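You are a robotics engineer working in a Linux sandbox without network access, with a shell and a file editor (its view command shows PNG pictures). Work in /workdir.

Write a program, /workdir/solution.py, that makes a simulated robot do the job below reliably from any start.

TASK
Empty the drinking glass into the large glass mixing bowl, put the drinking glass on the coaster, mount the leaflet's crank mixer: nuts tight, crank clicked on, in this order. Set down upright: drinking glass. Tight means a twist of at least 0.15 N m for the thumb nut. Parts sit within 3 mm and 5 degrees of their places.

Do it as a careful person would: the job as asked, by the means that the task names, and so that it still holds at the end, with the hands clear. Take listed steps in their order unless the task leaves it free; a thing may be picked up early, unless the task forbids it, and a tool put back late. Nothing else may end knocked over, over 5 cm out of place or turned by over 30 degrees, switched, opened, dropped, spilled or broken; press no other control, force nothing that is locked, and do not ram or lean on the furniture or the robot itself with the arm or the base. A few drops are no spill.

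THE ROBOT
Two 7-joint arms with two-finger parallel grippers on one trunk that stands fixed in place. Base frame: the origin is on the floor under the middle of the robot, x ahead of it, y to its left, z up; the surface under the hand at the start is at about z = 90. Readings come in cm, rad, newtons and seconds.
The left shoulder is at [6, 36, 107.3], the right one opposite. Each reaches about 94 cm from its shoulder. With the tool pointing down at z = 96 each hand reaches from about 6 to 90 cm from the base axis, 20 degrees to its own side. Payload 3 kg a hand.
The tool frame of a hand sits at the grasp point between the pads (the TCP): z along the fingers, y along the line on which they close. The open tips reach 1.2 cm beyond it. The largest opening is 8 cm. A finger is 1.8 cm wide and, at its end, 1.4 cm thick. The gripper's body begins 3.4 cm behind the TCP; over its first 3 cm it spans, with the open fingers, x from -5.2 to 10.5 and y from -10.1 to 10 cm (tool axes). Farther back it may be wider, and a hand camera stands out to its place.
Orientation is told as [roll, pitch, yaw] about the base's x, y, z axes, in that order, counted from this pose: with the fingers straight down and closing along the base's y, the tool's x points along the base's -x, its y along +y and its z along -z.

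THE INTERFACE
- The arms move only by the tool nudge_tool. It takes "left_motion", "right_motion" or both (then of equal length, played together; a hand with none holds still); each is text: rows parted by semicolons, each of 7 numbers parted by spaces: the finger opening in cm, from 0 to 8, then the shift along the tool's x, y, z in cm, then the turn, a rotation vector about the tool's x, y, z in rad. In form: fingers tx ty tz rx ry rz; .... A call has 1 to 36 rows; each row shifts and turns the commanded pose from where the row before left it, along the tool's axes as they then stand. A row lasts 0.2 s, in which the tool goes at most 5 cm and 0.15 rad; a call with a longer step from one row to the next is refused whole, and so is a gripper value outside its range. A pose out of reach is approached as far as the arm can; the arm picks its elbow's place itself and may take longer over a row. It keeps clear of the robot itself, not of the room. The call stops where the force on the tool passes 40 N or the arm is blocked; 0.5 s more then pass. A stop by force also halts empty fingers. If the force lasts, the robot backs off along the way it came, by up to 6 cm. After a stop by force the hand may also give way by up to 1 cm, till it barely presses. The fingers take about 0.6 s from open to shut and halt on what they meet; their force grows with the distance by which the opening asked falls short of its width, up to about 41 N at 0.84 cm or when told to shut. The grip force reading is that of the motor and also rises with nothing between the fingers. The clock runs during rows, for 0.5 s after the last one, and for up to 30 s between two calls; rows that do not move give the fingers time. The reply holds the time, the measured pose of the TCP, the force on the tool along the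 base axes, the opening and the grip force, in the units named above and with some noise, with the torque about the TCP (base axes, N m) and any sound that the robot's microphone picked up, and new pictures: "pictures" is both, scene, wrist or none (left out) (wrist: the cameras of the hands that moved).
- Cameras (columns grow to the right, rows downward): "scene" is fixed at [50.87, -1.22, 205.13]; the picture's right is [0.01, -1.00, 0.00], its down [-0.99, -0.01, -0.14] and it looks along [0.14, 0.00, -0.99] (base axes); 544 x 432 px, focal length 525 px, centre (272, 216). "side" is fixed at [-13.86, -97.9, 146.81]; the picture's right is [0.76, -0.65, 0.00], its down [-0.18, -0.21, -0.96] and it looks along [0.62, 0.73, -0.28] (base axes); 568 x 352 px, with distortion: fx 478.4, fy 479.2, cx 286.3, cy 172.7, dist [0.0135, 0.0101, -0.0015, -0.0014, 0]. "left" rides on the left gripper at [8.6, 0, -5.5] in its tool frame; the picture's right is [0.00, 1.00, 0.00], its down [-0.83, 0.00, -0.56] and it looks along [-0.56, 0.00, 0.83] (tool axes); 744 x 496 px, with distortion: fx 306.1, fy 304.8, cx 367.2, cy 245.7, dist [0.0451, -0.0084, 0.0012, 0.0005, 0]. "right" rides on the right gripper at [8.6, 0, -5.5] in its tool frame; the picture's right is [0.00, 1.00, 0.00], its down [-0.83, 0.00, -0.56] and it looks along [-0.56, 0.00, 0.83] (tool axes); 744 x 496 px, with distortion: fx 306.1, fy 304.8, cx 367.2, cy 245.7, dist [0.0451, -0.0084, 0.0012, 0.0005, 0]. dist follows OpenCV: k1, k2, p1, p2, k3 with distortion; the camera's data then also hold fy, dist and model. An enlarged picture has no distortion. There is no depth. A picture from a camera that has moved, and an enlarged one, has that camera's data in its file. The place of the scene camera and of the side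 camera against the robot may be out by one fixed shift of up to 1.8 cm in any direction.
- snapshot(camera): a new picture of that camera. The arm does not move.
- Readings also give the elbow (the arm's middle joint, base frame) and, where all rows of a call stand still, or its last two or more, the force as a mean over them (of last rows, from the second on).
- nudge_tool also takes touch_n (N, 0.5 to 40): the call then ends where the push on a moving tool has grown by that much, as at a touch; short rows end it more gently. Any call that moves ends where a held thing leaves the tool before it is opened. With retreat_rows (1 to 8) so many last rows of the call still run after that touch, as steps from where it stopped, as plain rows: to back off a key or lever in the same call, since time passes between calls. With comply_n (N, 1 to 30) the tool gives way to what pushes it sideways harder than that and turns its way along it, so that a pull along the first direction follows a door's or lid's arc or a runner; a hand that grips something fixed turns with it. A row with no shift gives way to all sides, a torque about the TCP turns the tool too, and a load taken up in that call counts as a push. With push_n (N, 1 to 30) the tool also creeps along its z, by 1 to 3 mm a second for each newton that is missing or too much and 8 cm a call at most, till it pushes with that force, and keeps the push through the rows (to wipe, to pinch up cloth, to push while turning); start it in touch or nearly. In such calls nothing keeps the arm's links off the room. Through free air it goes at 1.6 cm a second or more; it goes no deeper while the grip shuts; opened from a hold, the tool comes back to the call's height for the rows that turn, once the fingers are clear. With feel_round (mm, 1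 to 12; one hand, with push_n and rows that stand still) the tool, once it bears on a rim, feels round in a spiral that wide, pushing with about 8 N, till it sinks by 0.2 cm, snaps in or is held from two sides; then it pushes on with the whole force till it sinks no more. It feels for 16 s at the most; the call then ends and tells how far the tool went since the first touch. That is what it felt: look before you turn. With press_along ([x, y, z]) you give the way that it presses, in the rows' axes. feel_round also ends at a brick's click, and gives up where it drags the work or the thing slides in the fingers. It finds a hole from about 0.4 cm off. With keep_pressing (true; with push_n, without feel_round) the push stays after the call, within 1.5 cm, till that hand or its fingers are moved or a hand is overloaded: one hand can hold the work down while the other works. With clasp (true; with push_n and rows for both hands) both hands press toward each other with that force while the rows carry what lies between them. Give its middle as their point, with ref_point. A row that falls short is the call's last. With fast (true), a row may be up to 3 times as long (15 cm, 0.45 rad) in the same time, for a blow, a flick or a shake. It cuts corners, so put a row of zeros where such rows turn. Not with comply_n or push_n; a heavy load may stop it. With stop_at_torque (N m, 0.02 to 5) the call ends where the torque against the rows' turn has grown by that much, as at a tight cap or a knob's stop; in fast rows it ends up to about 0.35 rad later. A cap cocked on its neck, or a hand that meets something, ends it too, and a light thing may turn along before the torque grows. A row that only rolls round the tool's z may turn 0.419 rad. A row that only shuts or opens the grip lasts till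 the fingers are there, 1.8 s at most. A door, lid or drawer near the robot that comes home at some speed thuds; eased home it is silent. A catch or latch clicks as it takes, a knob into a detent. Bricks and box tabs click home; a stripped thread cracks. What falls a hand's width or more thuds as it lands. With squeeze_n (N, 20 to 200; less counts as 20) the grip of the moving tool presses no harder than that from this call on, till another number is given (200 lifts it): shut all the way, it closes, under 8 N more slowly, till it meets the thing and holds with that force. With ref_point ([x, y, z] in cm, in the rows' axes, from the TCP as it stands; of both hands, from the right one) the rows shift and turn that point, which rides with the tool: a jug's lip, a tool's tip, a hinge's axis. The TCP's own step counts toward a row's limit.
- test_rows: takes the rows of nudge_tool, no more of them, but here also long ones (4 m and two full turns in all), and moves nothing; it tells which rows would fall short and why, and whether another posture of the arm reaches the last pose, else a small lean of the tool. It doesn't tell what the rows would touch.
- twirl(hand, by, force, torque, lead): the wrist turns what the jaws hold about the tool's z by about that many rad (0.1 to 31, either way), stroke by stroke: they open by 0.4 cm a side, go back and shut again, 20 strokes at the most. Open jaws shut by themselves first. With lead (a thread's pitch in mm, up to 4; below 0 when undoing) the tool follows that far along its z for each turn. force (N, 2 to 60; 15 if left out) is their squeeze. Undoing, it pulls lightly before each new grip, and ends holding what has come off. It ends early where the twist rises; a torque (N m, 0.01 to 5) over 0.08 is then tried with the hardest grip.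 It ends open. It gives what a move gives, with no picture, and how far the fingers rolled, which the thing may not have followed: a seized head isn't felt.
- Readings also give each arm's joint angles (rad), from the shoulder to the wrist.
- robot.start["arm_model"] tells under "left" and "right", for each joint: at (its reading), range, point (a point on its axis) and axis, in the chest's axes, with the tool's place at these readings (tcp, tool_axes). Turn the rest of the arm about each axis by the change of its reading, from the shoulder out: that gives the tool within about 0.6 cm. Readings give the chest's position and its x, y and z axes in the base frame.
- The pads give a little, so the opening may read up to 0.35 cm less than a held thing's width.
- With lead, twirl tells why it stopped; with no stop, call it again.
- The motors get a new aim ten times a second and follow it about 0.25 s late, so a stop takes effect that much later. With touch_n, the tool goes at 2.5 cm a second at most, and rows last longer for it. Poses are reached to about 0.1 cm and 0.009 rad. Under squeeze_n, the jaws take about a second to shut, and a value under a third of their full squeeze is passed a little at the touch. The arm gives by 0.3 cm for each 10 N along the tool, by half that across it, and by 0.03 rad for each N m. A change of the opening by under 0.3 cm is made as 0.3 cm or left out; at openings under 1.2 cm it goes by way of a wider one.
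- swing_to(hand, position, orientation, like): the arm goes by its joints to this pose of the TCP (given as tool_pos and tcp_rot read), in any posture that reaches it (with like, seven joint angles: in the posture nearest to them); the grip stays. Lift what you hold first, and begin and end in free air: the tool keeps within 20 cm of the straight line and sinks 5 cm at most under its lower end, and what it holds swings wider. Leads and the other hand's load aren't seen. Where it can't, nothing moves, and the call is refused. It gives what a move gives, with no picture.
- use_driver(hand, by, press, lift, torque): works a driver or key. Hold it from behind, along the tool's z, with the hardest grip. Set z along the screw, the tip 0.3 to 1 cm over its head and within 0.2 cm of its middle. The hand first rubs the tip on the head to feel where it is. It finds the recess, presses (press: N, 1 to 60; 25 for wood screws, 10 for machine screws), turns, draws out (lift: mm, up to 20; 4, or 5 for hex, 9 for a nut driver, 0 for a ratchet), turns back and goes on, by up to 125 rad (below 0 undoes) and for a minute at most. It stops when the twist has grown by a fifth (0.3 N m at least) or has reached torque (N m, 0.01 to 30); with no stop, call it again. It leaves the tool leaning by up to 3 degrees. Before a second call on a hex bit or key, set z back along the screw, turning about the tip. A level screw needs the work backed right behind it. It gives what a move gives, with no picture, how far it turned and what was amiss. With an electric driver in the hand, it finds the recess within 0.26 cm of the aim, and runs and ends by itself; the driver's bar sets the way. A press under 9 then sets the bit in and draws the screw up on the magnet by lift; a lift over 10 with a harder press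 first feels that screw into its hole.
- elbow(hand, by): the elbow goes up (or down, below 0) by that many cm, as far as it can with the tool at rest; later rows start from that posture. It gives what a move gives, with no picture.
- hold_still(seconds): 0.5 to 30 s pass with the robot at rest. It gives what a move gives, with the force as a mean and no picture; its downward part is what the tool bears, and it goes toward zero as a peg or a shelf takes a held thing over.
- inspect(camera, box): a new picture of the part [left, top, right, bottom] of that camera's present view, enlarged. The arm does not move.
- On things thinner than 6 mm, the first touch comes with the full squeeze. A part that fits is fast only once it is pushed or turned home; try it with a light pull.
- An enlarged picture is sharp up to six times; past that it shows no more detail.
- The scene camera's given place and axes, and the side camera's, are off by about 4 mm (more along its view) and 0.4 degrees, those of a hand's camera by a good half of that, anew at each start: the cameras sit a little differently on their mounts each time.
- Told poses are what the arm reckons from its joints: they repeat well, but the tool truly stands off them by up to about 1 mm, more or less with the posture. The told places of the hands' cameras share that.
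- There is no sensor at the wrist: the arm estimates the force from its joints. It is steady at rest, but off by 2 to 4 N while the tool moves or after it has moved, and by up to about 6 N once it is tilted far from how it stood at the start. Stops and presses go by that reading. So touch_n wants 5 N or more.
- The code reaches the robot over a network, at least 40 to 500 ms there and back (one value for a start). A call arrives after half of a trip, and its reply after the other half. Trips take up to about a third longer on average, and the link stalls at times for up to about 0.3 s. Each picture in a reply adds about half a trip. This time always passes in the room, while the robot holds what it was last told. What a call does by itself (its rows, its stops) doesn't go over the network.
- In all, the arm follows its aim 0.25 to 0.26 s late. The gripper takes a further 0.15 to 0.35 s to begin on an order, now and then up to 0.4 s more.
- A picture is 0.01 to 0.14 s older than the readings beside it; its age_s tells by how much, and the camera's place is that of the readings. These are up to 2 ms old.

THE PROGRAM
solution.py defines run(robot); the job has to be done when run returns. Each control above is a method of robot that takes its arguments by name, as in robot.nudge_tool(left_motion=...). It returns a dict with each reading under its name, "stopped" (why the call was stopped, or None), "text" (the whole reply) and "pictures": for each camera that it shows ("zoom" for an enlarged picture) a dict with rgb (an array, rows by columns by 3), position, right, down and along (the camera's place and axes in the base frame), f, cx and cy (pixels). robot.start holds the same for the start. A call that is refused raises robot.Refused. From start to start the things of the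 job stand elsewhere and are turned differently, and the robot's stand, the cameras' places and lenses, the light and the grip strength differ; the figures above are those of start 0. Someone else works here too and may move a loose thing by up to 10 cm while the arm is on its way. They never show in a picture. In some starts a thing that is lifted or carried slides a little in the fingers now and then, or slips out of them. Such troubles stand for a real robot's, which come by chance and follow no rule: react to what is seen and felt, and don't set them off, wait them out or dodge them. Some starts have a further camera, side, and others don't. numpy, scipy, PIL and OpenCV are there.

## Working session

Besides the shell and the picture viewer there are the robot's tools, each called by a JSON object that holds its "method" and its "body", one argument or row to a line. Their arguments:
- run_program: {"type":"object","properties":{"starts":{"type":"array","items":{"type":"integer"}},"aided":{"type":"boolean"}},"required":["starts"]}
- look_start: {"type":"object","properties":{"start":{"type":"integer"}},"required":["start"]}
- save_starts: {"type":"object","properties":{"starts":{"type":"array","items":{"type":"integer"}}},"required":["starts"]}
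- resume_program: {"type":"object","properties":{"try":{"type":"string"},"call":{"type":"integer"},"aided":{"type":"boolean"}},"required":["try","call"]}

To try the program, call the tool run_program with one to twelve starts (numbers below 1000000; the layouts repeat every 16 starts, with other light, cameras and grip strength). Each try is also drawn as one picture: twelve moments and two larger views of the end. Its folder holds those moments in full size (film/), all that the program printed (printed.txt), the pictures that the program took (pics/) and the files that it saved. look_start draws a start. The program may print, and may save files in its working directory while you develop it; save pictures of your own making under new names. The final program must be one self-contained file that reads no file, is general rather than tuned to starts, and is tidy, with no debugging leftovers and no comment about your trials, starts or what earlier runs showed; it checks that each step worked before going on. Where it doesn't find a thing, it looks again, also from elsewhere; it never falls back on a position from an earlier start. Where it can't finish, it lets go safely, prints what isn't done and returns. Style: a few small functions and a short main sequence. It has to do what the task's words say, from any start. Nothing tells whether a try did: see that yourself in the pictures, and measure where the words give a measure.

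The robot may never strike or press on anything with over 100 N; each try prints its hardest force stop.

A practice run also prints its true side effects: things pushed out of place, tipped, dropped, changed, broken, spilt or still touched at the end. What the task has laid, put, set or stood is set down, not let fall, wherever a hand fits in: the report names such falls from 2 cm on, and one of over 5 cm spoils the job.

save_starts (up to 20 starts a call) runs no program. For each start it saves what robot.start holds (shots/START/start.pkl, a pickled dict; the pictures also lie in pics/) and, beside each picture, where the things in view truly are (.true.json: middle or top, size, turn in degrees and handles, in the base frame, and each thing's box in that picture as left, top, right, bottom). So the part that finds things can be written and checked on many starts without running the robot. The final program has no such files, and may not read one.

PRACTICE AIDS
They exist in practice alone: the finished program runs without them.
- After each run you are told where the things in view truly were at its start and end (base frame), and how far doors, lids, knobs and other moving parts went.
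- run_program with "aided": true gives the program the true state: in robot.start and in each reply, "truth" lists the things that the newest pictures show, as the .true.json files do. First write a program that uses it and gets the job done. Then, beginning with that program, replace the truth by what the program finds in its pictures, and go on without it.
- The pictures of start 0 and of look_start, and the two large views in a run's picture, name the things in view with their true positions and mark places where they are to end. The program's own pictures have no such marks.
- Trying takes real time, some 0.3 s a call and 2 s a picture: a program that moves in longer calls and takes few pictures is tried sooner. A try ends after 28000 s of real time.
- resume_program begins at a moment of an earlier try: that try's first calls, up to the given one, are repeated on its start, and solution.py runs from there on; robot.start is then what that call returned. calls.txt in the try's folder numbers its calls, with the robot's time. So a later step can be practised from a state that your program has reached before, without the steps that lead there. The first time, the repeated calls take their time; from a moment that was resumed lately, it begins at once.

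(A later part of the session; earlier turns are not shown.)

```bash
cd /workdir; wc -l src/*.py; cat src/a_geo.py src/b_shapes.py
```

```text
  164 src/a_geo.py
   83 src/b_shapes.py
  126 src/c_vis.py
  256 src/d_find.py
  148 src/e_arm.py
  290 src/f_plan.py
  414 src/g_job.py
  189 src/h_main.py
 1670 total
"""Pours the glass into the bowl, sets it on the coaster and mounts the crank mixer.

Lengths are in cm and angles in rad. A pose is a 4 x 4 matrix in the base frame.
Things are found by fitting their shapes to the pictures of the hand cameras.
"""
from collections import namedtuple
from functools import lru_cache
from itertools import accumulate, compress, product

import cv2
import numpy as np
from numpy import cos, pi, radians, sin
from numpy.linalg import inv, norm
from scipy.spatial import ConvexHull, cKDTree

TABLE = 90.0
X, Y, Z = np.eye(3)


class Trouble(Exception):
    """A step did not work."""


# ---------------------------------------------------------------- poses

def turn(axis, angle=1.0):
    pose = np.eye(4)
    pose[:3, :3] = cv2.Rodrigues(np.asarray(axis, float) * angle)[0]
    return pose


def shift(x=0.0, y=0.0, z=0.0):
    pose = np.eye(4)
    pose[:3, 3] = x, y, z
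    return pose


def frame(axes, origin):
    return np.r_[np.transpose([*axes, origin]), [[0, 0, 0, 1]]]


def about(point, pose):
    return shift(*point) @ pose @ shift(*-np.asarray(point, float))


def apply(pose, points):
    return np.asarray(points, float) @ pose[:3, :3].T + pose[:3, 3]


def place(pose):
    return pose[:3, 3]


def rotvec(pose, start=np.eye(4)):
    return cv2.Rodrigues(pose[:3, :3] @ start[:3, :3].T)[0].ravel()


def heading(vector):
    return np.arctan2(vector[1], vector[0])


def unit(vectors):
    return vectors / (norm(vectors, axis=-1, keepdims=True) + 1e-12)


def tool_pose(position, yaw=0.0, pitch=0.0, roll=0.0):
    return shift(*position) @ turn(Z, yaw) @ turn(Y, pitch) @ turn(X, roll) @ turn(Y, pi)


def between(start, end, step, angle):
    """Poses on the straight way from start (left out) to end."""
    way, spin = place(end) - place(start), rotvec(end, start)
    count = int(max(norm(way) / step, norm(spin) / angle)) + 1
    return [shift(*way * t) @ about(place(start), turn(spin, t)) @ start for t in np.arange(1, count + 1) / count]


# ---------------------------------------------------------------- shapes

def circle(radius, z, x=0.0, y=0.0, count=24, start=0.0, end=2 * pi):
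    angles = np.linspace(start, end, count, endpoint=end - start < 6)
    return np.c_[x + radius * cos(angles), y + radius * sin(angles), np.full(count, z)]


def lathe(*profile, x=0.0, y=0.0, count=24):
    return np.vstack([circle(radius, z, x, y, count) for radius, z in profile])


def box(xs, ys, zs):
    xs, ys, zs = [(-v, v) if np.isscalar(v) else v for v in (xs, ys, zs)]
    return np.array(list(product(xs, ys, zs)), float)


def hull_edges(points, spacing):
    """Face planes of a convex piece, and samples of its edges: point, tangent, both normals, length."""
    hull = ConvexHull(points)
    samples = []
    for face, corners in enumerate(hull.simplices):
        for k, other in enumerate(hull.neighbors[face]):
            first, second = hull.equations[[face, other], :3]
            if face < other and first @ second < 0.99999:
                a, b = points[np.delete(corners, k)]
                count = int(norm(b - a) / spacing) + 1
                samples += [[*a + (b - a) * (i + 0.5) / count, *unit(b - a), *first, *second, norm(b - a) / count]
                            for i in range(count)]
    return np.unique(hull.equations.round(5), axis=0), np.array(samples)


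def loop_edges(loop, normal=Z):
    """Samples of a closed line on a face."""
    sides = np.roll(loop, -1, 0) - loop
    normals = np.tile(normal, (len(loop), 2))
    return np.c_[loop + sides / 2, unit(sides), normals, norm(sides, axis=1)]


PLAIN, DARK, RED, RIM, HIDDEN = range(5)


class Shape:
    """Convex pieces and lines on them, each with its tone, and further points that are in the way."""

    def __init__(self, pieces=(), lines=(), bulk=(), spacing=0.3):
        self.solids, samples, tones, sharp = [], [np.zeros((0, 13))], [], []
        for tone, points in pieces:
            planes, edges = hull_edges(points, spacing)
            middle = points.mean(0)
            self.solids.append((planes, middle, norm(points - middle, axis=1).max()))
            samples.append(edges)
            tones += [tone] * len(edges)
            sharp += list((edges[:, 6:9] * edges[:, 9:12]).sum(1) < 0.75)
        for tone, loop in lines:
            samples.append(loop_edges(loop))
            tones += [tone] * len(loop)
            sharp += [True] * len(loop)
        self.edges, self.tones, self.sharp = np.vstack(samples), np.array(tones), np.array(sharp, bool)
        self.corners = np.vstack([*[points for _, points in pieces], *bulk])
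        cloud = np.vstack([self.edges[:, :3], *bulk])
        self.cloud = cloud[np.unique((cloud / 0.45).round(), axis=0, return_index=True)[1]]

    def distance(self, points, reach):
        """How near the points come to the pieces, up to reach."""
        for planes, middle, radius in self.solids:
            near = points[((points - middle) ** 2).sum(1) < (radius + reach) ** 2]
            if len(near):
                reach = min(reach, (near @ planes[:, :3].T + planes[:, 3]).max(1).min())
        return reach

    def hides(self, points, eye, swell=-0.03):
        """Which of the points lie behind a piece, as seen from eye."""
        hidden = np.zeros(len(points), bool)
        rays = points - eye
        for planes, middle, radius in self.solids:
            near = norm(np.cross(unit(rays), middle - eye), axis=1) < radius + 1
            slope = rays[near] @ planes[:, :3].T + 1e-9
            meet = (swell - planes[:, 3] - planes[:, :3] @ eye) / slope
            hidden[near] |= np.where(slope < 0, meet, 0).max(1) < np.where(slope > 0, meet, 1).min(1).clip(None, 1)
        return hidden

    def outline(self, eye):
        """Indices of the edge samples seen from eye, and which of them lie on the silhouette."""
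        rays = eye - self.edges[:, :3]
        first, second = (rays * self.edges[:, 6:9]).sum(1) > 0, (rays * self.edges[:, 9:12]).sum(1) > 0
        seen = np.flatnonzero(((first != second) | (first & self.sharp) | (self.tones == RIM)) & (self.tones != HIDDEN))
        seen = seen[~self.hides(self.edges[seen, :3], eye)]
        return seen, (first != second)[seen]


def both_ends(items):
    return items + [(tone, points * [-1, -1, 1]) for tone, points in items]


def arc_piece(inner, outer, low, high, start, end):
    return np.vstack([circle(r, z, count=3, start=start, end=end) for r in (inner, outer) for z in (low, high)])


def bowl_shape(radius, rim, height):
    wall = [circle(radius * np.interp(z / height, [0, 0.15, 0.3, 0.5, 0.75, 1], [0.45, 0.62, 0.75, 0.87, 0.96, 1]), z,
                   count=120) for z in np.linspace(0, height, 14)]
    return Shape(lines=[(RIM, circle(rim, height - 0.15, count=120))], bulk=wall)


def board_shape(length, width, *pieces):
    top = list(product(np.arange(-length / 2, length / 2, 0.8), np.arange(-width / 2, width / 2, 0.8), [0.8]))
    return Shape([(PLAIN, box(length / 2, width / 2, (0, 0.8))), *pieces], bulk=[top], spacing=0.5)


def leaflet_shape():
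    """A leaning sheet, known by its edges and by the first and the last of its pictures."""
    face = shift(-9.65) @ turn(Y, -pi / 3)
    prints = [circle(4.2, 0, 6.9, -15.1, 40), circle(4.45, 0, 0, 15.1, 40) * [0.78, 1, 1] + 19.5 * X]
    sheet = list(product(np.linspace(0, 30.6, 36), np.linspace(-21, 21, 50), [0]))
    return Shape([(PLAIN, apply(face, box((0.4, 30.6), 21, (-0.1, 0))))], [(PLAIN, apply(face, loop)) for loop in prints * 2],
                 [apply(face, sheet)], spacing=1)


STUD, HOLE = 8.2, 2.15

# Small features that matter are listed several times, to weigh more in a fit.
SHAPES = {
    'bridge': Shape(both_ends([(PLAIN, lathe((0.9, 0), (0.9, 0.6), x=STUD)),
                               *[(PLAIN, lathe((0.3, 0.6), (0.3, 2.65), (0.2, 2.8), x=STUD, count=12))] * 6,
                               *[(HIDDEN, arc_piece(10.4, 12.2, -2.2, -0.4, a, a + 0.18)) for a in (-0.36, -0.18, 0, 0.18)]])
                    + [(PLAIN, box(10.8, 2.4, (-1, 0)))],
                    both_ends([(PLAIN, circle(1.575, 0, HOLE, count=36))])),
    'gearbox': Shape([(RED, box(9.6, 2, (0, 0.4))),
                      (RED, np.vstack([box(4.04 - inset, 2.07 - inset, (0.4, z))
                                       for inset, z in ((0, 2.6), (0.07, 2.82), (0.24, 2.95), (0.44, 2.97))])),
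                      (PLAIN, lathe((1.1, 3), (1.1, 3.28))), (PLAIN, lathe((0.49, 3.28), (0.49, 4.55), (0.38, 4.7)))],
                     both_ends([(PLAIN, circle(0.39, 0.4, STUD, count=16))]) * 5),
    'beater': Shape([(DARK, lathe((1.88, 0), (1.88, 0.4))), (DARK, lathe((1.5, 0), (1.5, -0.85), (1.2, -1.4))),
                     (PLAIN, lathe((0.7, 0.4), (0.7, 1.85), (0.45, 2.1), count=16)),
                     (PLAIN, lathe((0.25, -1.4), (0.25, -3.85), count=12)),
                     (PLAIN, lathe((0.25, -3.85), (1.05, -5.5), (1.35, -6.9), (1.35, -8.1), (0.88, -9.2), (0.1, -9.6), count=16))]),
    'nut': Shape([(DARK, lathe((1.33, 0.62), (1.33, 1.48), (1.24, 1.6))), (HIDDEN, lathe((0.7, 0), (0.7, 0.62), count=12))],
                 [(PLAIN, circle(0.32, 1.6, count=12))] * 3),
    'crank': Shape([(PLAIN, lathe((1.1, 0), (1.1, 1.9))), (PLAIN, box((0.85, 6.25), 0.65, (0, 1.1))),
                    (DARK, lathe((0.65, 1.1), (1.2, 3.3), (1.2, 4.05), (0.8, 4.6), x=5.6))]),
    'glass': Shape([(HIDDEN, lathe((3, 0), (4.06, 10.6)))], [(RIM, circle(4.0, 10.8, count=72))]),
    'bowl': bowl_shape(11.4, 11.08, 10.3),
    'side bowl': bowl_shape(9.9, 9.7, 9.0),
    'coaster': Shape([(PLAIN, lathe((4.8, 0), (4.8, 0.6), count=48))]),
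    'mixer board': board_shape(34, 23, (PLAIN, box((3.8, 15.8), (-8.4, -4), (10.7, 11.2))),
                               *[(PLAIN, box(0.27, 0.27, (0.8, 10.7)) + (9.8 + x, y - 6.2, 0))
                                 for x, y in product((-5.7, 5.7), (-1.9, 1.9))]),
    'crank board': board_shape(13, 15, *[(PLAIN, lathe((0.25, 0.8), (0.25, 1.6), x=-3.5, y=y, count=8)) for y in (-3.5, 3.5)]),
    'leaflet': leaflet_shape(),
}

# Points just off a nut's two ends, and whether it is brass there or black.
NUT_MARKS = lathe((0.5, -0.1), (0.8, 0.3), (1.05, 0.52), (0.55, 1.7), count=12)
BRASS = NUT_MARKS[:, 2] < 0.4

PALM = Shape([(HIDDEN, points) for points in (
    np.r_[box(1.8, 9.6, (-3.4, -3.4)), box(2.1, 10.2, (-4.4, -10.7))], box((-5.2, -2), 1.6, (-8.4, -4.4)),
    box((7.3, 10.9), 1.3, (-8.6, -4.9)), np.r_[box((2, 4), 0.8, (-10.7, -9)), box((8, 9), 0.8, (-8.6, -7))],
    lathe((4.6, -9.5), (4.6, -17), count=12), box(3, 9.5, (-16, -10.7)))], spacing=2)


@lru_cache
def fingers(opening):
    pad = box(0.9, (0, 1.35), (-0.6, 1.2))
    shank = np.r_[box(0.9, (0.7, 1.35), (-0.6, -0.6)), box(1.05, (0.7, 2.45), (-2.2, -3.4))]
    return Shape(both_ends([(HIDDEN, points + Y * opening / 2) for points in (pad, shank)]), spacing=2)


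# The dark sides of the open pads that face the camera, without their ragged inner edges.
OPEN_PADS = Shape([(DARK, box((0.89, 0.9), (4.2 * side, 4.87 * side), (-0.56, 0.92))) for side in (1, -1)], spacing=0.05)
OPEN_PADS.tones[abs(OPEN_PADS.edges[:, 1]) < 4.25] = HIDDEN
```

```bash
cd /workdir; cat src/f_plan.py
```

```text
# ---------------------------------------------------------------- planning

# What a grasp is good for; each does for the ones before it as well.
SHOVE, CARRY, MOUNT = range(3)
# pose: of the tool in the part's frame. aside: how far to the side the hand comes down before it slides in.
Grasp = namedtuple('Grasp', 'pose width opening cost use aside')
# poses: those that a part may take in the frame of the base. depth: how far above them it hovers first.
Seat = namedtuple('Seat', 'base poses depth')
# way: to a hover near the part. entry: from there to the grasp. push: a shift to make instead of taking the part.
Plan = namedtuple('Plan', 'arm grasp way entry push', defaults=[None])
ALL_ROUND = range(0, 360, 15)
REACH = 80.5
# A load at this level clears all that lies flat on the table.
LOW = TABLE + 6.5


def either_side(middle, *offsets):
    return sorted({sign * middle + side * offset for offset in (0, *offsets) for sign in (1, -1) for side in (1, -1)})


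def grasps(use, point, width, spins, leans, skews=(0,), backs=(0,), cost=0.0, spare=1.6, aside=0.0):
    """Ways to close on a point of a part. The hand is spun about the part's z, skewed about x,
    leans about its line of closing (degrees) and stands back along its fingers."""
    spins, skews, leans = [[(turn(axis, radians(angle)), abs(angle)) for angle in angles]
                           for axis, angles in ((Z, spins), (X, skews), (Y, leans))]
    centre, tips = shift(*point), [turn(Y, pi) @ shift(z=-back) for back in backs]
    return [Grasp(centre @ spun @ skewed @ leaning @ tip, width, min(width + spare, 8),
                  cost + min(skew, abs(skew - 90)) / 60 + (tip[2, 3] - backs[0]) / 2 + (use == MOUNT) * lean / 100, use, aside)
            for (spun, _), (skewed, skew), (leaning, lean), tip in product(spins, skews, leans, tips)]


def spares(shape, grasp):
    """Whether the open hand comes to a grasp without touching the part."""
    points = apply(inv(grasp.pose), shape.edges[::2, :3])
    return min(fingers(grasp.opening).distance(np.r_[points, points + Z, points + 2 * Z], 1), PALM.distance(points, 1)) > 0.22


@lru_cache
def grasps_of(kind):
    level, across = [angle + 90 for angle in either_side(90, 10, 20)], either_side(90, *range(7, 57, 7))
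    if kind == 'glass':
        sets = [grasps(MOUNT, (0, 0, 8.0), 7.8, ALL_ROUND, (0, 6, 12), aside=side) for side in (3.1, -3.1)]
    elif kind == 'bowl':
        sets = [grasps(MOUNT, apply(turn(Z, radians(spin)), (0, 11.1 * side, 9.6)), 0.5, [spin], [0], [-8 * side], spare=3)
                for spin, side in product(ALL_ROUND, (1, -1))]
    elif kind == 'bridge':
        sets = [*[grasps(MOUNT, (x, 0, 0), 4.8, (0, 180), either_side(0, 20), cost=abs(x) / 8, spare=2.2) for x in (0, 5, -5)],
                *[grasps(CARRY, (x, 0, 2), 0.6, ALL_ROUND, either_side(0, 20)) for x in (STUD, -STUD)]]
    elif kind == 'gearbox':
        sets = [grasps(MOUNT, (0, 0, 2.1), 4, (0, 180), either_side(0, 15), spare=2),
                grasps(MOUNT, (0, 0, 4.7), 1, ALL_ROUND, either_side(0, 20), cost=0.5)]
    elif kind == 'nut':
        sets = [grasps(MOUNT, (0, 0, 1.45), 2.65, range(0, 360, 10), [0], spare=1.3),
                grasps(MOUNT, (0, 0, 1.1), 2.65, ALL_ROUND, either_side(20, 10), backs=[0.6], cost=0.3, spare=1.3),
                *[grasps(CARRY, (0, 0, z), 2.65, range(0, 360, 30), either_side(60, 4, 8, 14) + either_side(150, 4),
                         backs=(0.6, 0.95), spare=1.3)
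                  for z in (0.8, 1.1, 1.35)]]
    elif kind == 'crank':
        sets = [grasps(MOUNT, (0, 0, 1.5), 2.2, (0, 180), [0]),
                *[grasps(MOUNT, (0, 0, 1.4), 2.2, [spin], [lean], cost=1) for spin, lean in ((0, -14), (180, 14))],
                grasps(CARRY, (5.6, 0, 3.6), 2.35, either_side(90, 10, 20), either_side(75, 8, 16, 24, 32), backs=(0.3, 0.6)),
                *[grasps(CARRY, point, width, (90, -90), across, (80, 90, 100), (0.3, 0.6), 0.3)
                  for point, width in (((2.9, 0, 0.55), 1.1), ((0, 0, 0.95), 1.9), ((5.6, 0, 2.3), 4.6))]]
    else:
        sets = [*[grasps(MOUNT, (0, 0, z), 1.4, ALL_ROUND, either_side(lean), backs=[0.3 * (lean > 0)])
                  for lean, z in ((0, 1.95), (10, 1.8), (20, 1.85), (40, 1.9), (55, 1.82), (65, 1.77), (72, 1.72))],
                grasps(CARRY, (0, 0, 0.1), 3.7, level, across, either_side(0, 10, 20), (0.2, 0.7), 0.1, spare=1.3),
                grasps(CARRY, (0, 0, 1.75), 1.4, level, across, either_side(0, 12), [0.6], 0.5),
                grasps(CARRY, (0, 0, -2.65), 0.5, level, either_side(90, 7, 14), either_side(0, 12), [0.6], 0.4, spare=2),
                grasps(CARRY, (0, 0, -0.5), 1.8, (0, 180), across, range(69, 112, 7), [2.25], 0.7, spare=1.4),
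                grasps(CARRY, (0, 0, -7.2), 2.7, level, across, either_side(0, 9), (0.3, 0.7), 0.6, spare=2),
                grasps(SHOVE, (0, 0, -7), 2.7, level, across, either_side(36, 9, 18), (0.3, 0.7), spare=2.8)]
    return [grasp for grasp in sum(sets, []) if grasp.use == MOUNT or spares(SHAPES[kind], grasp)]


class Room:
    """Points on all that is in the way, and the test of moves against them."""

    def __init__(self, things, clutter):
        self.points = np.vstack([clutter, *[apply(thing.pose, thing.shape.cloud) for thing in things]])
        self.tree = cKDTree(self.points)
        self.ceiling = 2 + max(apply(thing.pose, thing.shape.corners)[:, 2].max() for thing in things if thing.kind != 'leaflet')

    def gap(self, shape, pose):
        corners = apply(pose, shape.corners)
        low, high = corners.min(0), corners.max(0)
        if low[2] < TABLE:
            return -1
        near = self.points[self.tree.query_ball_point((low + high) / 2, norm(high - low) / 2 + 1)]
        return shape.distance(apply(inv(pose), near[near[:, 2] > low[2] - 2]), min(1.5, low[2] - TABLE))

    def hand_gap(self, tool, opening):
        return self.gap(PALM, tool) if self.gap(fingers(opening), tool) > 0.14 else -1

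    def grasp_gap(self, tool, opening):
        """As hand_gap, but it also counts how near the fingers come to what stands beside them."""
        return min(self.hand_gap(tool, opening), 1.5 * self.gap(fingers(opening), shift(z=0.9) @ tool))

    def arm_gap(self, arm, joints):
        tool, pivots, _ = arm.forward(joints)
        balls = np.r_[[apply(tool, -21 * Z)], np.linspace(pivots[5], pivots[3], 6)]
        return np.minimum(self.tree.query(balls)[0], balls[:, 2] - TABLE).min() - 6.5

    def trace(self, arm, joints, way, opening, load=None, least=0.25):
        """The joint angles at the end of a way of tool poses, or None if it is blocked or out of reach.

        load: the shape of what is held and its pose in the hand."""
        legs = [between(*pair, 1.8, 0.12) for pair in zip(way, way[1:])]
        for pose in [pose for leg in legs for pose in leg[::-3][::-1]]:
            joints = arm.solve(pose, joints)
            if joints is None or joints[5] < 0.2 or self.arm_gap(arm, joints) < 0:
                return None
        for pose in sum(legs, [])[::-1]:
            if self.hand_gap(pose, opening) < least or load and self.gap(load[0], pose @ load[1]) < 0.1:
                return None
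        return joints

    def raised(self, arm, tool, load=None, level=None):
        """The pose above tool at which the hand and its load pass over a level, or else everything, drawn in to be in reach."""
        corners = np.vstack([PALM.corners, 1.5 * Z, *([apply(load[1], load[0].corners)] if load else [])])
        tool = shift(z=max(0, (level or self.ceiling) - apply(tool, corners)[:, 2].min())) @ tool
        inward = unit((arm.pivots[0] - place(tool)) * [1, 1, 0])
        return shift(*inward * max(0, arm.stretch(tool) - 79) * 1.15) @ tool

    def ways(self, arm, start, end, opening, load):
        """Ways between two tool poses: straight if they are near, with a load low over a free table, or over the top."""
        if norm(place(end) - place(start)) < 4 and norm(rotvec(end, start)) < 0.3:
            yield [end]
        if load and max(start[2, 3], end[2, 3]) < self.ceiling:
            first, last = self.raised(arm, start, load, LOW), self.raised(arm, end, load, LOW)
            if all(min(self.hand_gap(pose, opening), self.gap(load[0], pose @ load[1])) > 1.4
                   for pose in between(first, last, 2, 0.15)):
                yield [first, last, end]
        first, last = self.raised(arm, start, load), self.raised(arm, end, load)
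        yield [first, last, end]
        middle = (place(first) + place(last) + place(arm.park)) / 3 * [1, 1, 0] + Z * max(first[2, 3], last[2, 3])
        upright = load and load[0] is SHAPES['glass']
        lean = turn(Z, -heading(-start[:3, 0])) @ shift(*-place(start)) @ start if upright else turn(Y, pi)
        for yaw in (0, pi / 2, -pi / 2):
            yield [first, self.raised(arm, shift(*middle) @ turn(Z, yaw) @ lean, load), last, end]

    def route(self, arm, joints, start, end, opening, load=None, least=0.25):
        """The first way from one tool pose to another that is free and in reach, and the joint angles then, or None."""
        for way in self.ways(arm, start, end, opening, load):
            if (reached := self.trace(arm, joints, [start, *way], opening, load, least)) is not None:
                return way, reached


def entries(tool, part_pose, grasp):
    """Ways by which the open hand may come to a grasp, as shifts of the tool."""
    along = tool[:3, 2]
    if grasp.aside:
        aside = np.cross(tool[:3, 1], -part_pose[:3, 2]) * grasp.aside
        return [[aside + 5 * Z, aside]]
    ways = [[-5 * along], [-3 * along], [-10 * along]]
    if abs(tool[2, 1]) < 0.2 and along[2] > -0.95:
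        ways += [[4 * Z], [(0.5 * Z - 7 * unit(along * [1, 1, 0])), 0.5 * Z]]
    return ways


def plan_entry(room, arm, part, grasp, least):
    """The way to a hover near the part, the way on to the grasp and the joint angles there, or None."""
    tool = part.pose @ grasp.pose
    for steps in entries(tool, part.pose, grasp):
        entry = [shift(*step) @ tool for step in steps] + [tool]
        if room.hand_gap(entry[0], grasp.opening) > least and arm.stretch(entry[0]) < REACH:
            route = room.route(arm, arm.joints, arm.pose, entry[0], grasp.opening, None, least)
            if route and (joints := room.trace(arm, route[1], entry, grasp.opening, None, least)) is not None:
                return route[0], entry, joints


def plan_lift(room, arm, joints, tool, part, grip, width, least):
    """The way up off the table with a part, if need be first sideways, and the joint angles then, or None."""
    load = part.shape, grip
    slides = [[1.3 * Z, (reach * cos(angle), reach * sin(angle), 1.3)] for reach in (3, 6, 10, 14) for angle in radians(ALL_ROUND)]
    for steps in [[10.5 * Z if part.hangs else 2.5 * Z], *slides]:
        lift = [shift(*step) @ tool for step in steps]
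        if min(room.hand_gap(lift[-1], width), room.gap(part.shape, lift[-1] @ grip) + least - 0.1) > least:
            low, high = [room.raised(arm, lift[-1], load, level) for level in (LOW, None)]
            reached = room.trace(arm, joints, [lift[0], *lift, low], width, load, least)
            if reached is not None and room.trace(arm, reached, [low, high], width, load, least) is not None:
                return [*lift, low], reached


def release_opening(grasp):
    return min(grasp.width + 1, 8)


def rests(part):
    """Sets of poses in which a part may be put by on the table, each one a step further from how it is mounted."""
    if part.kind == 'nut':
        return [[shift(z=z) @ pose @ spin for tilt in tilts for pose in all_ways(resting('nut', turn(Y, tilt)), 12)
                 for spin in all_ways(shift(), 12)] for tilts, z in (((0.2, 0.78), 0), ([1.75], 0.5))]
    poses = {'beater': [turn(Y, 1.48)], 'crank': [shift(), part.pose]}.get(part.kind, [shift()])
    return [all_ways(resting(part.kind, pose), 12) for pose in poses]


def above_table(tools):
    """Which of the tool poses point downward enough and keep the hand's body off the table."""
    return (tools[:, 2, 2] < -0.25) & ((tools[:, 2, :3] @ PALM.corners.T).min(1) + tools[:, 2, 3] > TABLE + 0.3)


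def landings(room, arm, grasp, grip, seats, slack=0.0):
    """Where a hand can put its load: its gap there, the seat, the load's pose on that, and the way down and off again.

    slack: how far above the seat the hand may have to stop."""
    for seat in seats:
        tools = seat.base.pose @ seat.poses @ inv(grip)
        for pose, tool in compress(zip(seat.poses, tools), above_table(shift(z=slack) @ tools)):
            steps = seat.depth * Z, slack * Z, *entries(tool, tool @ grip, grasp)[0][::-1]
            way = [shift(*step) @ tool for step in steps]
            if max(map(arm.stretch, way)) < REACH + slack and (gap := room.hand_gap(way[1], release_opening(grasp))) > 0.3:
                yield gap, seat, pose, way


def plan_delivery(room, arm, joints, lead, shape, grip, grasp, seats, suits=None, slack=0.0):
    """The seat, the part's pose on it and the way to a hover over that from the end of the way lead, or None."""
    def effort(gap, seat, pose, way):
        # A place far from the table's edge is worth a longer way.
        return norm(rotvec(way[1], lead[-1])) / 3 + norm(place(way[1] - lead[-1])) / 80 - place(way[1] @ grip)[0] / 30 - gap
    for _, seat, pose, way in sorted(landings(room, arm, grasp, grip, seats, slack), key=lambda choice: effort(*choice))[:14]:
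        route = room.route(arm, joints, lead[-1], way[0], grasp.width, (shape, grip))
        if route and room.trace(arm, route[1], way, release_opening(grasp)) is not None and arm.reaches([*lead, *route[0], *way]):
            if not suits or suits(arm, grip, seat.base.pose @ pose):
                return seat, pose, route[0]


def open_grasps(arms, part, use, failed):
    """The arms and grasps for a part that are in reach, clear of the table and unlike the failed ones, handiest first."""
    choices = [grasp for grasp in grasps_of(part.kind) if grasp.use >= use]
    tools = part.pose @ np.array([grasp.pose for grasp in choices])
    usable = above_table(tools)
    for tool in failed:
        usable &= norm((tools - tool) @ np.diag([6, 6, 6, 1]), axis=(1, 2)) > 2.5
    efforts = [grasp.cost for grasp in choices] + tools[:, 2, 2] + 0.1 * tools[:, 0, 0] + abs(tools[:, 2, 1])
    ranked = []
    for arm in arms:
        stretch = norm(tools[:, :3, 3] - 21 * tools[:, :3, 2] - arm.pivots[0], axis=1)
        ranked += [(efforts[i] + max(0, stretch[i] - 60) / 40, arm, choices[i])
                   for i in np.flatnonzero(usable & (stretch < REACH))]
    return [(arm, grasp) for _, arm, grasp in sorted(ranked, key=lambda choice: choice[0])]


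def plan_move(room, choices, part, seats, suits=None, margins=(1.0, 0.6, 0.3)):
    """The first of the choices of arm and grasp that takes a part to one of the seats, with most room, or None."""
    @lru_cache(None)
    def gap_of(index):
        arm, grasp = choices[index]
        gap = room.grasp_gap(part.pose @ grasp.pose, grasp.opening)
        return gap if gap > 0 and any(landings(room, arm, grasp, inv(grasp.pose), seats)) else -1
    for least in margins:
        tries = 0
        for index, (arm, grasp) in enumerate(choices):
            if gap_of(index) < least or (tries := tries + 1) > 10 and tries % 5:
                continue
            if entry := plan_entry(room, arm, part, grasp, least):
                grip = inv(grasp.pose)
                lift = plan_lift(room, arm, entry[2], entry[1][-1], part, grip, grasp.width, least)
                if lift and plan_delivery(room, arm, lift[1], entry[0] + entry[1] + lift[0], part.shape, grip, grasp, seats, suits):
                    return Plan(arm, grasp, *entry[:2])
            if tries > 80:
                break


def plan_shove(room, choices, part):
    """A plan that pushes a lying beater out into the open with the hand loosely round it, or None."""
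    tall = cKDTree(room.points[room.points[:, 2] > TABLE + 7, :2])
    for least, (arm, grasp) in product((0.8, 0.3), choices):
        tool = part.pose @ grasp.pose
        if room.hand_gap(tool, grasp.opening) > least and (entry := plan_entry(room, arm, part, grasp, least)):
            pushes = [part.pose[:3, 1] * length + 0.1 * Z for length in (7, -7, 5, -5)]
            for push in sorted(pushes, key=lambda push: -tall.query((place(tool) + push)[:2])[0])[:2]:
                if room.trace(arm, entry[2], [tool, shift(*push) @ tool], grasp.opening, None, least) is not None:
                    return Plan(arm, grasp, *entry[:2], push)


def plan_pour(room, arm, grip, bowl):
    """The way to the bowl and the tool poses that tip the glass over it, away from the camera, or None."""
    load, tilts = (SHAPES['glass'], grip), np.arange(0, 109, 4)
    lip = shift(-4.06, 0, -10.8) @ turn(Z, -heading(-grip[0]))
    inward = unit((arm.pivots[0] - bowl.at) * [1, 1, 0])
    for rise, draw, swing in product((0, 1.5, 3, 4.5), (0, 2.5, 5), radians([-60, -45, -75, -30, -90, 60, 45, 75])):
        way = [shift(*bowl.at + inward * (draw + np.interp(tilt, (0, 30), (6, 0)))
                     + Z * np.interp(tilt, (0, 65), (23.5, 15 + rise))) @ turn(Z, heading(inward) + swing)
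               @ turn(Y, radians(tilt)) @ lip @ inv(grip) for tilt in tilts]
        if room.hand_gap(way[-1], 8) > 1 and (route := room.route(arm, arm.joints, arm.pose, way[0], 8, load)):
            if room.trace(arm, route[1], way, 8, load, 1) is not None and arm.reaches(route[0] + way):
                return route[0], way
```

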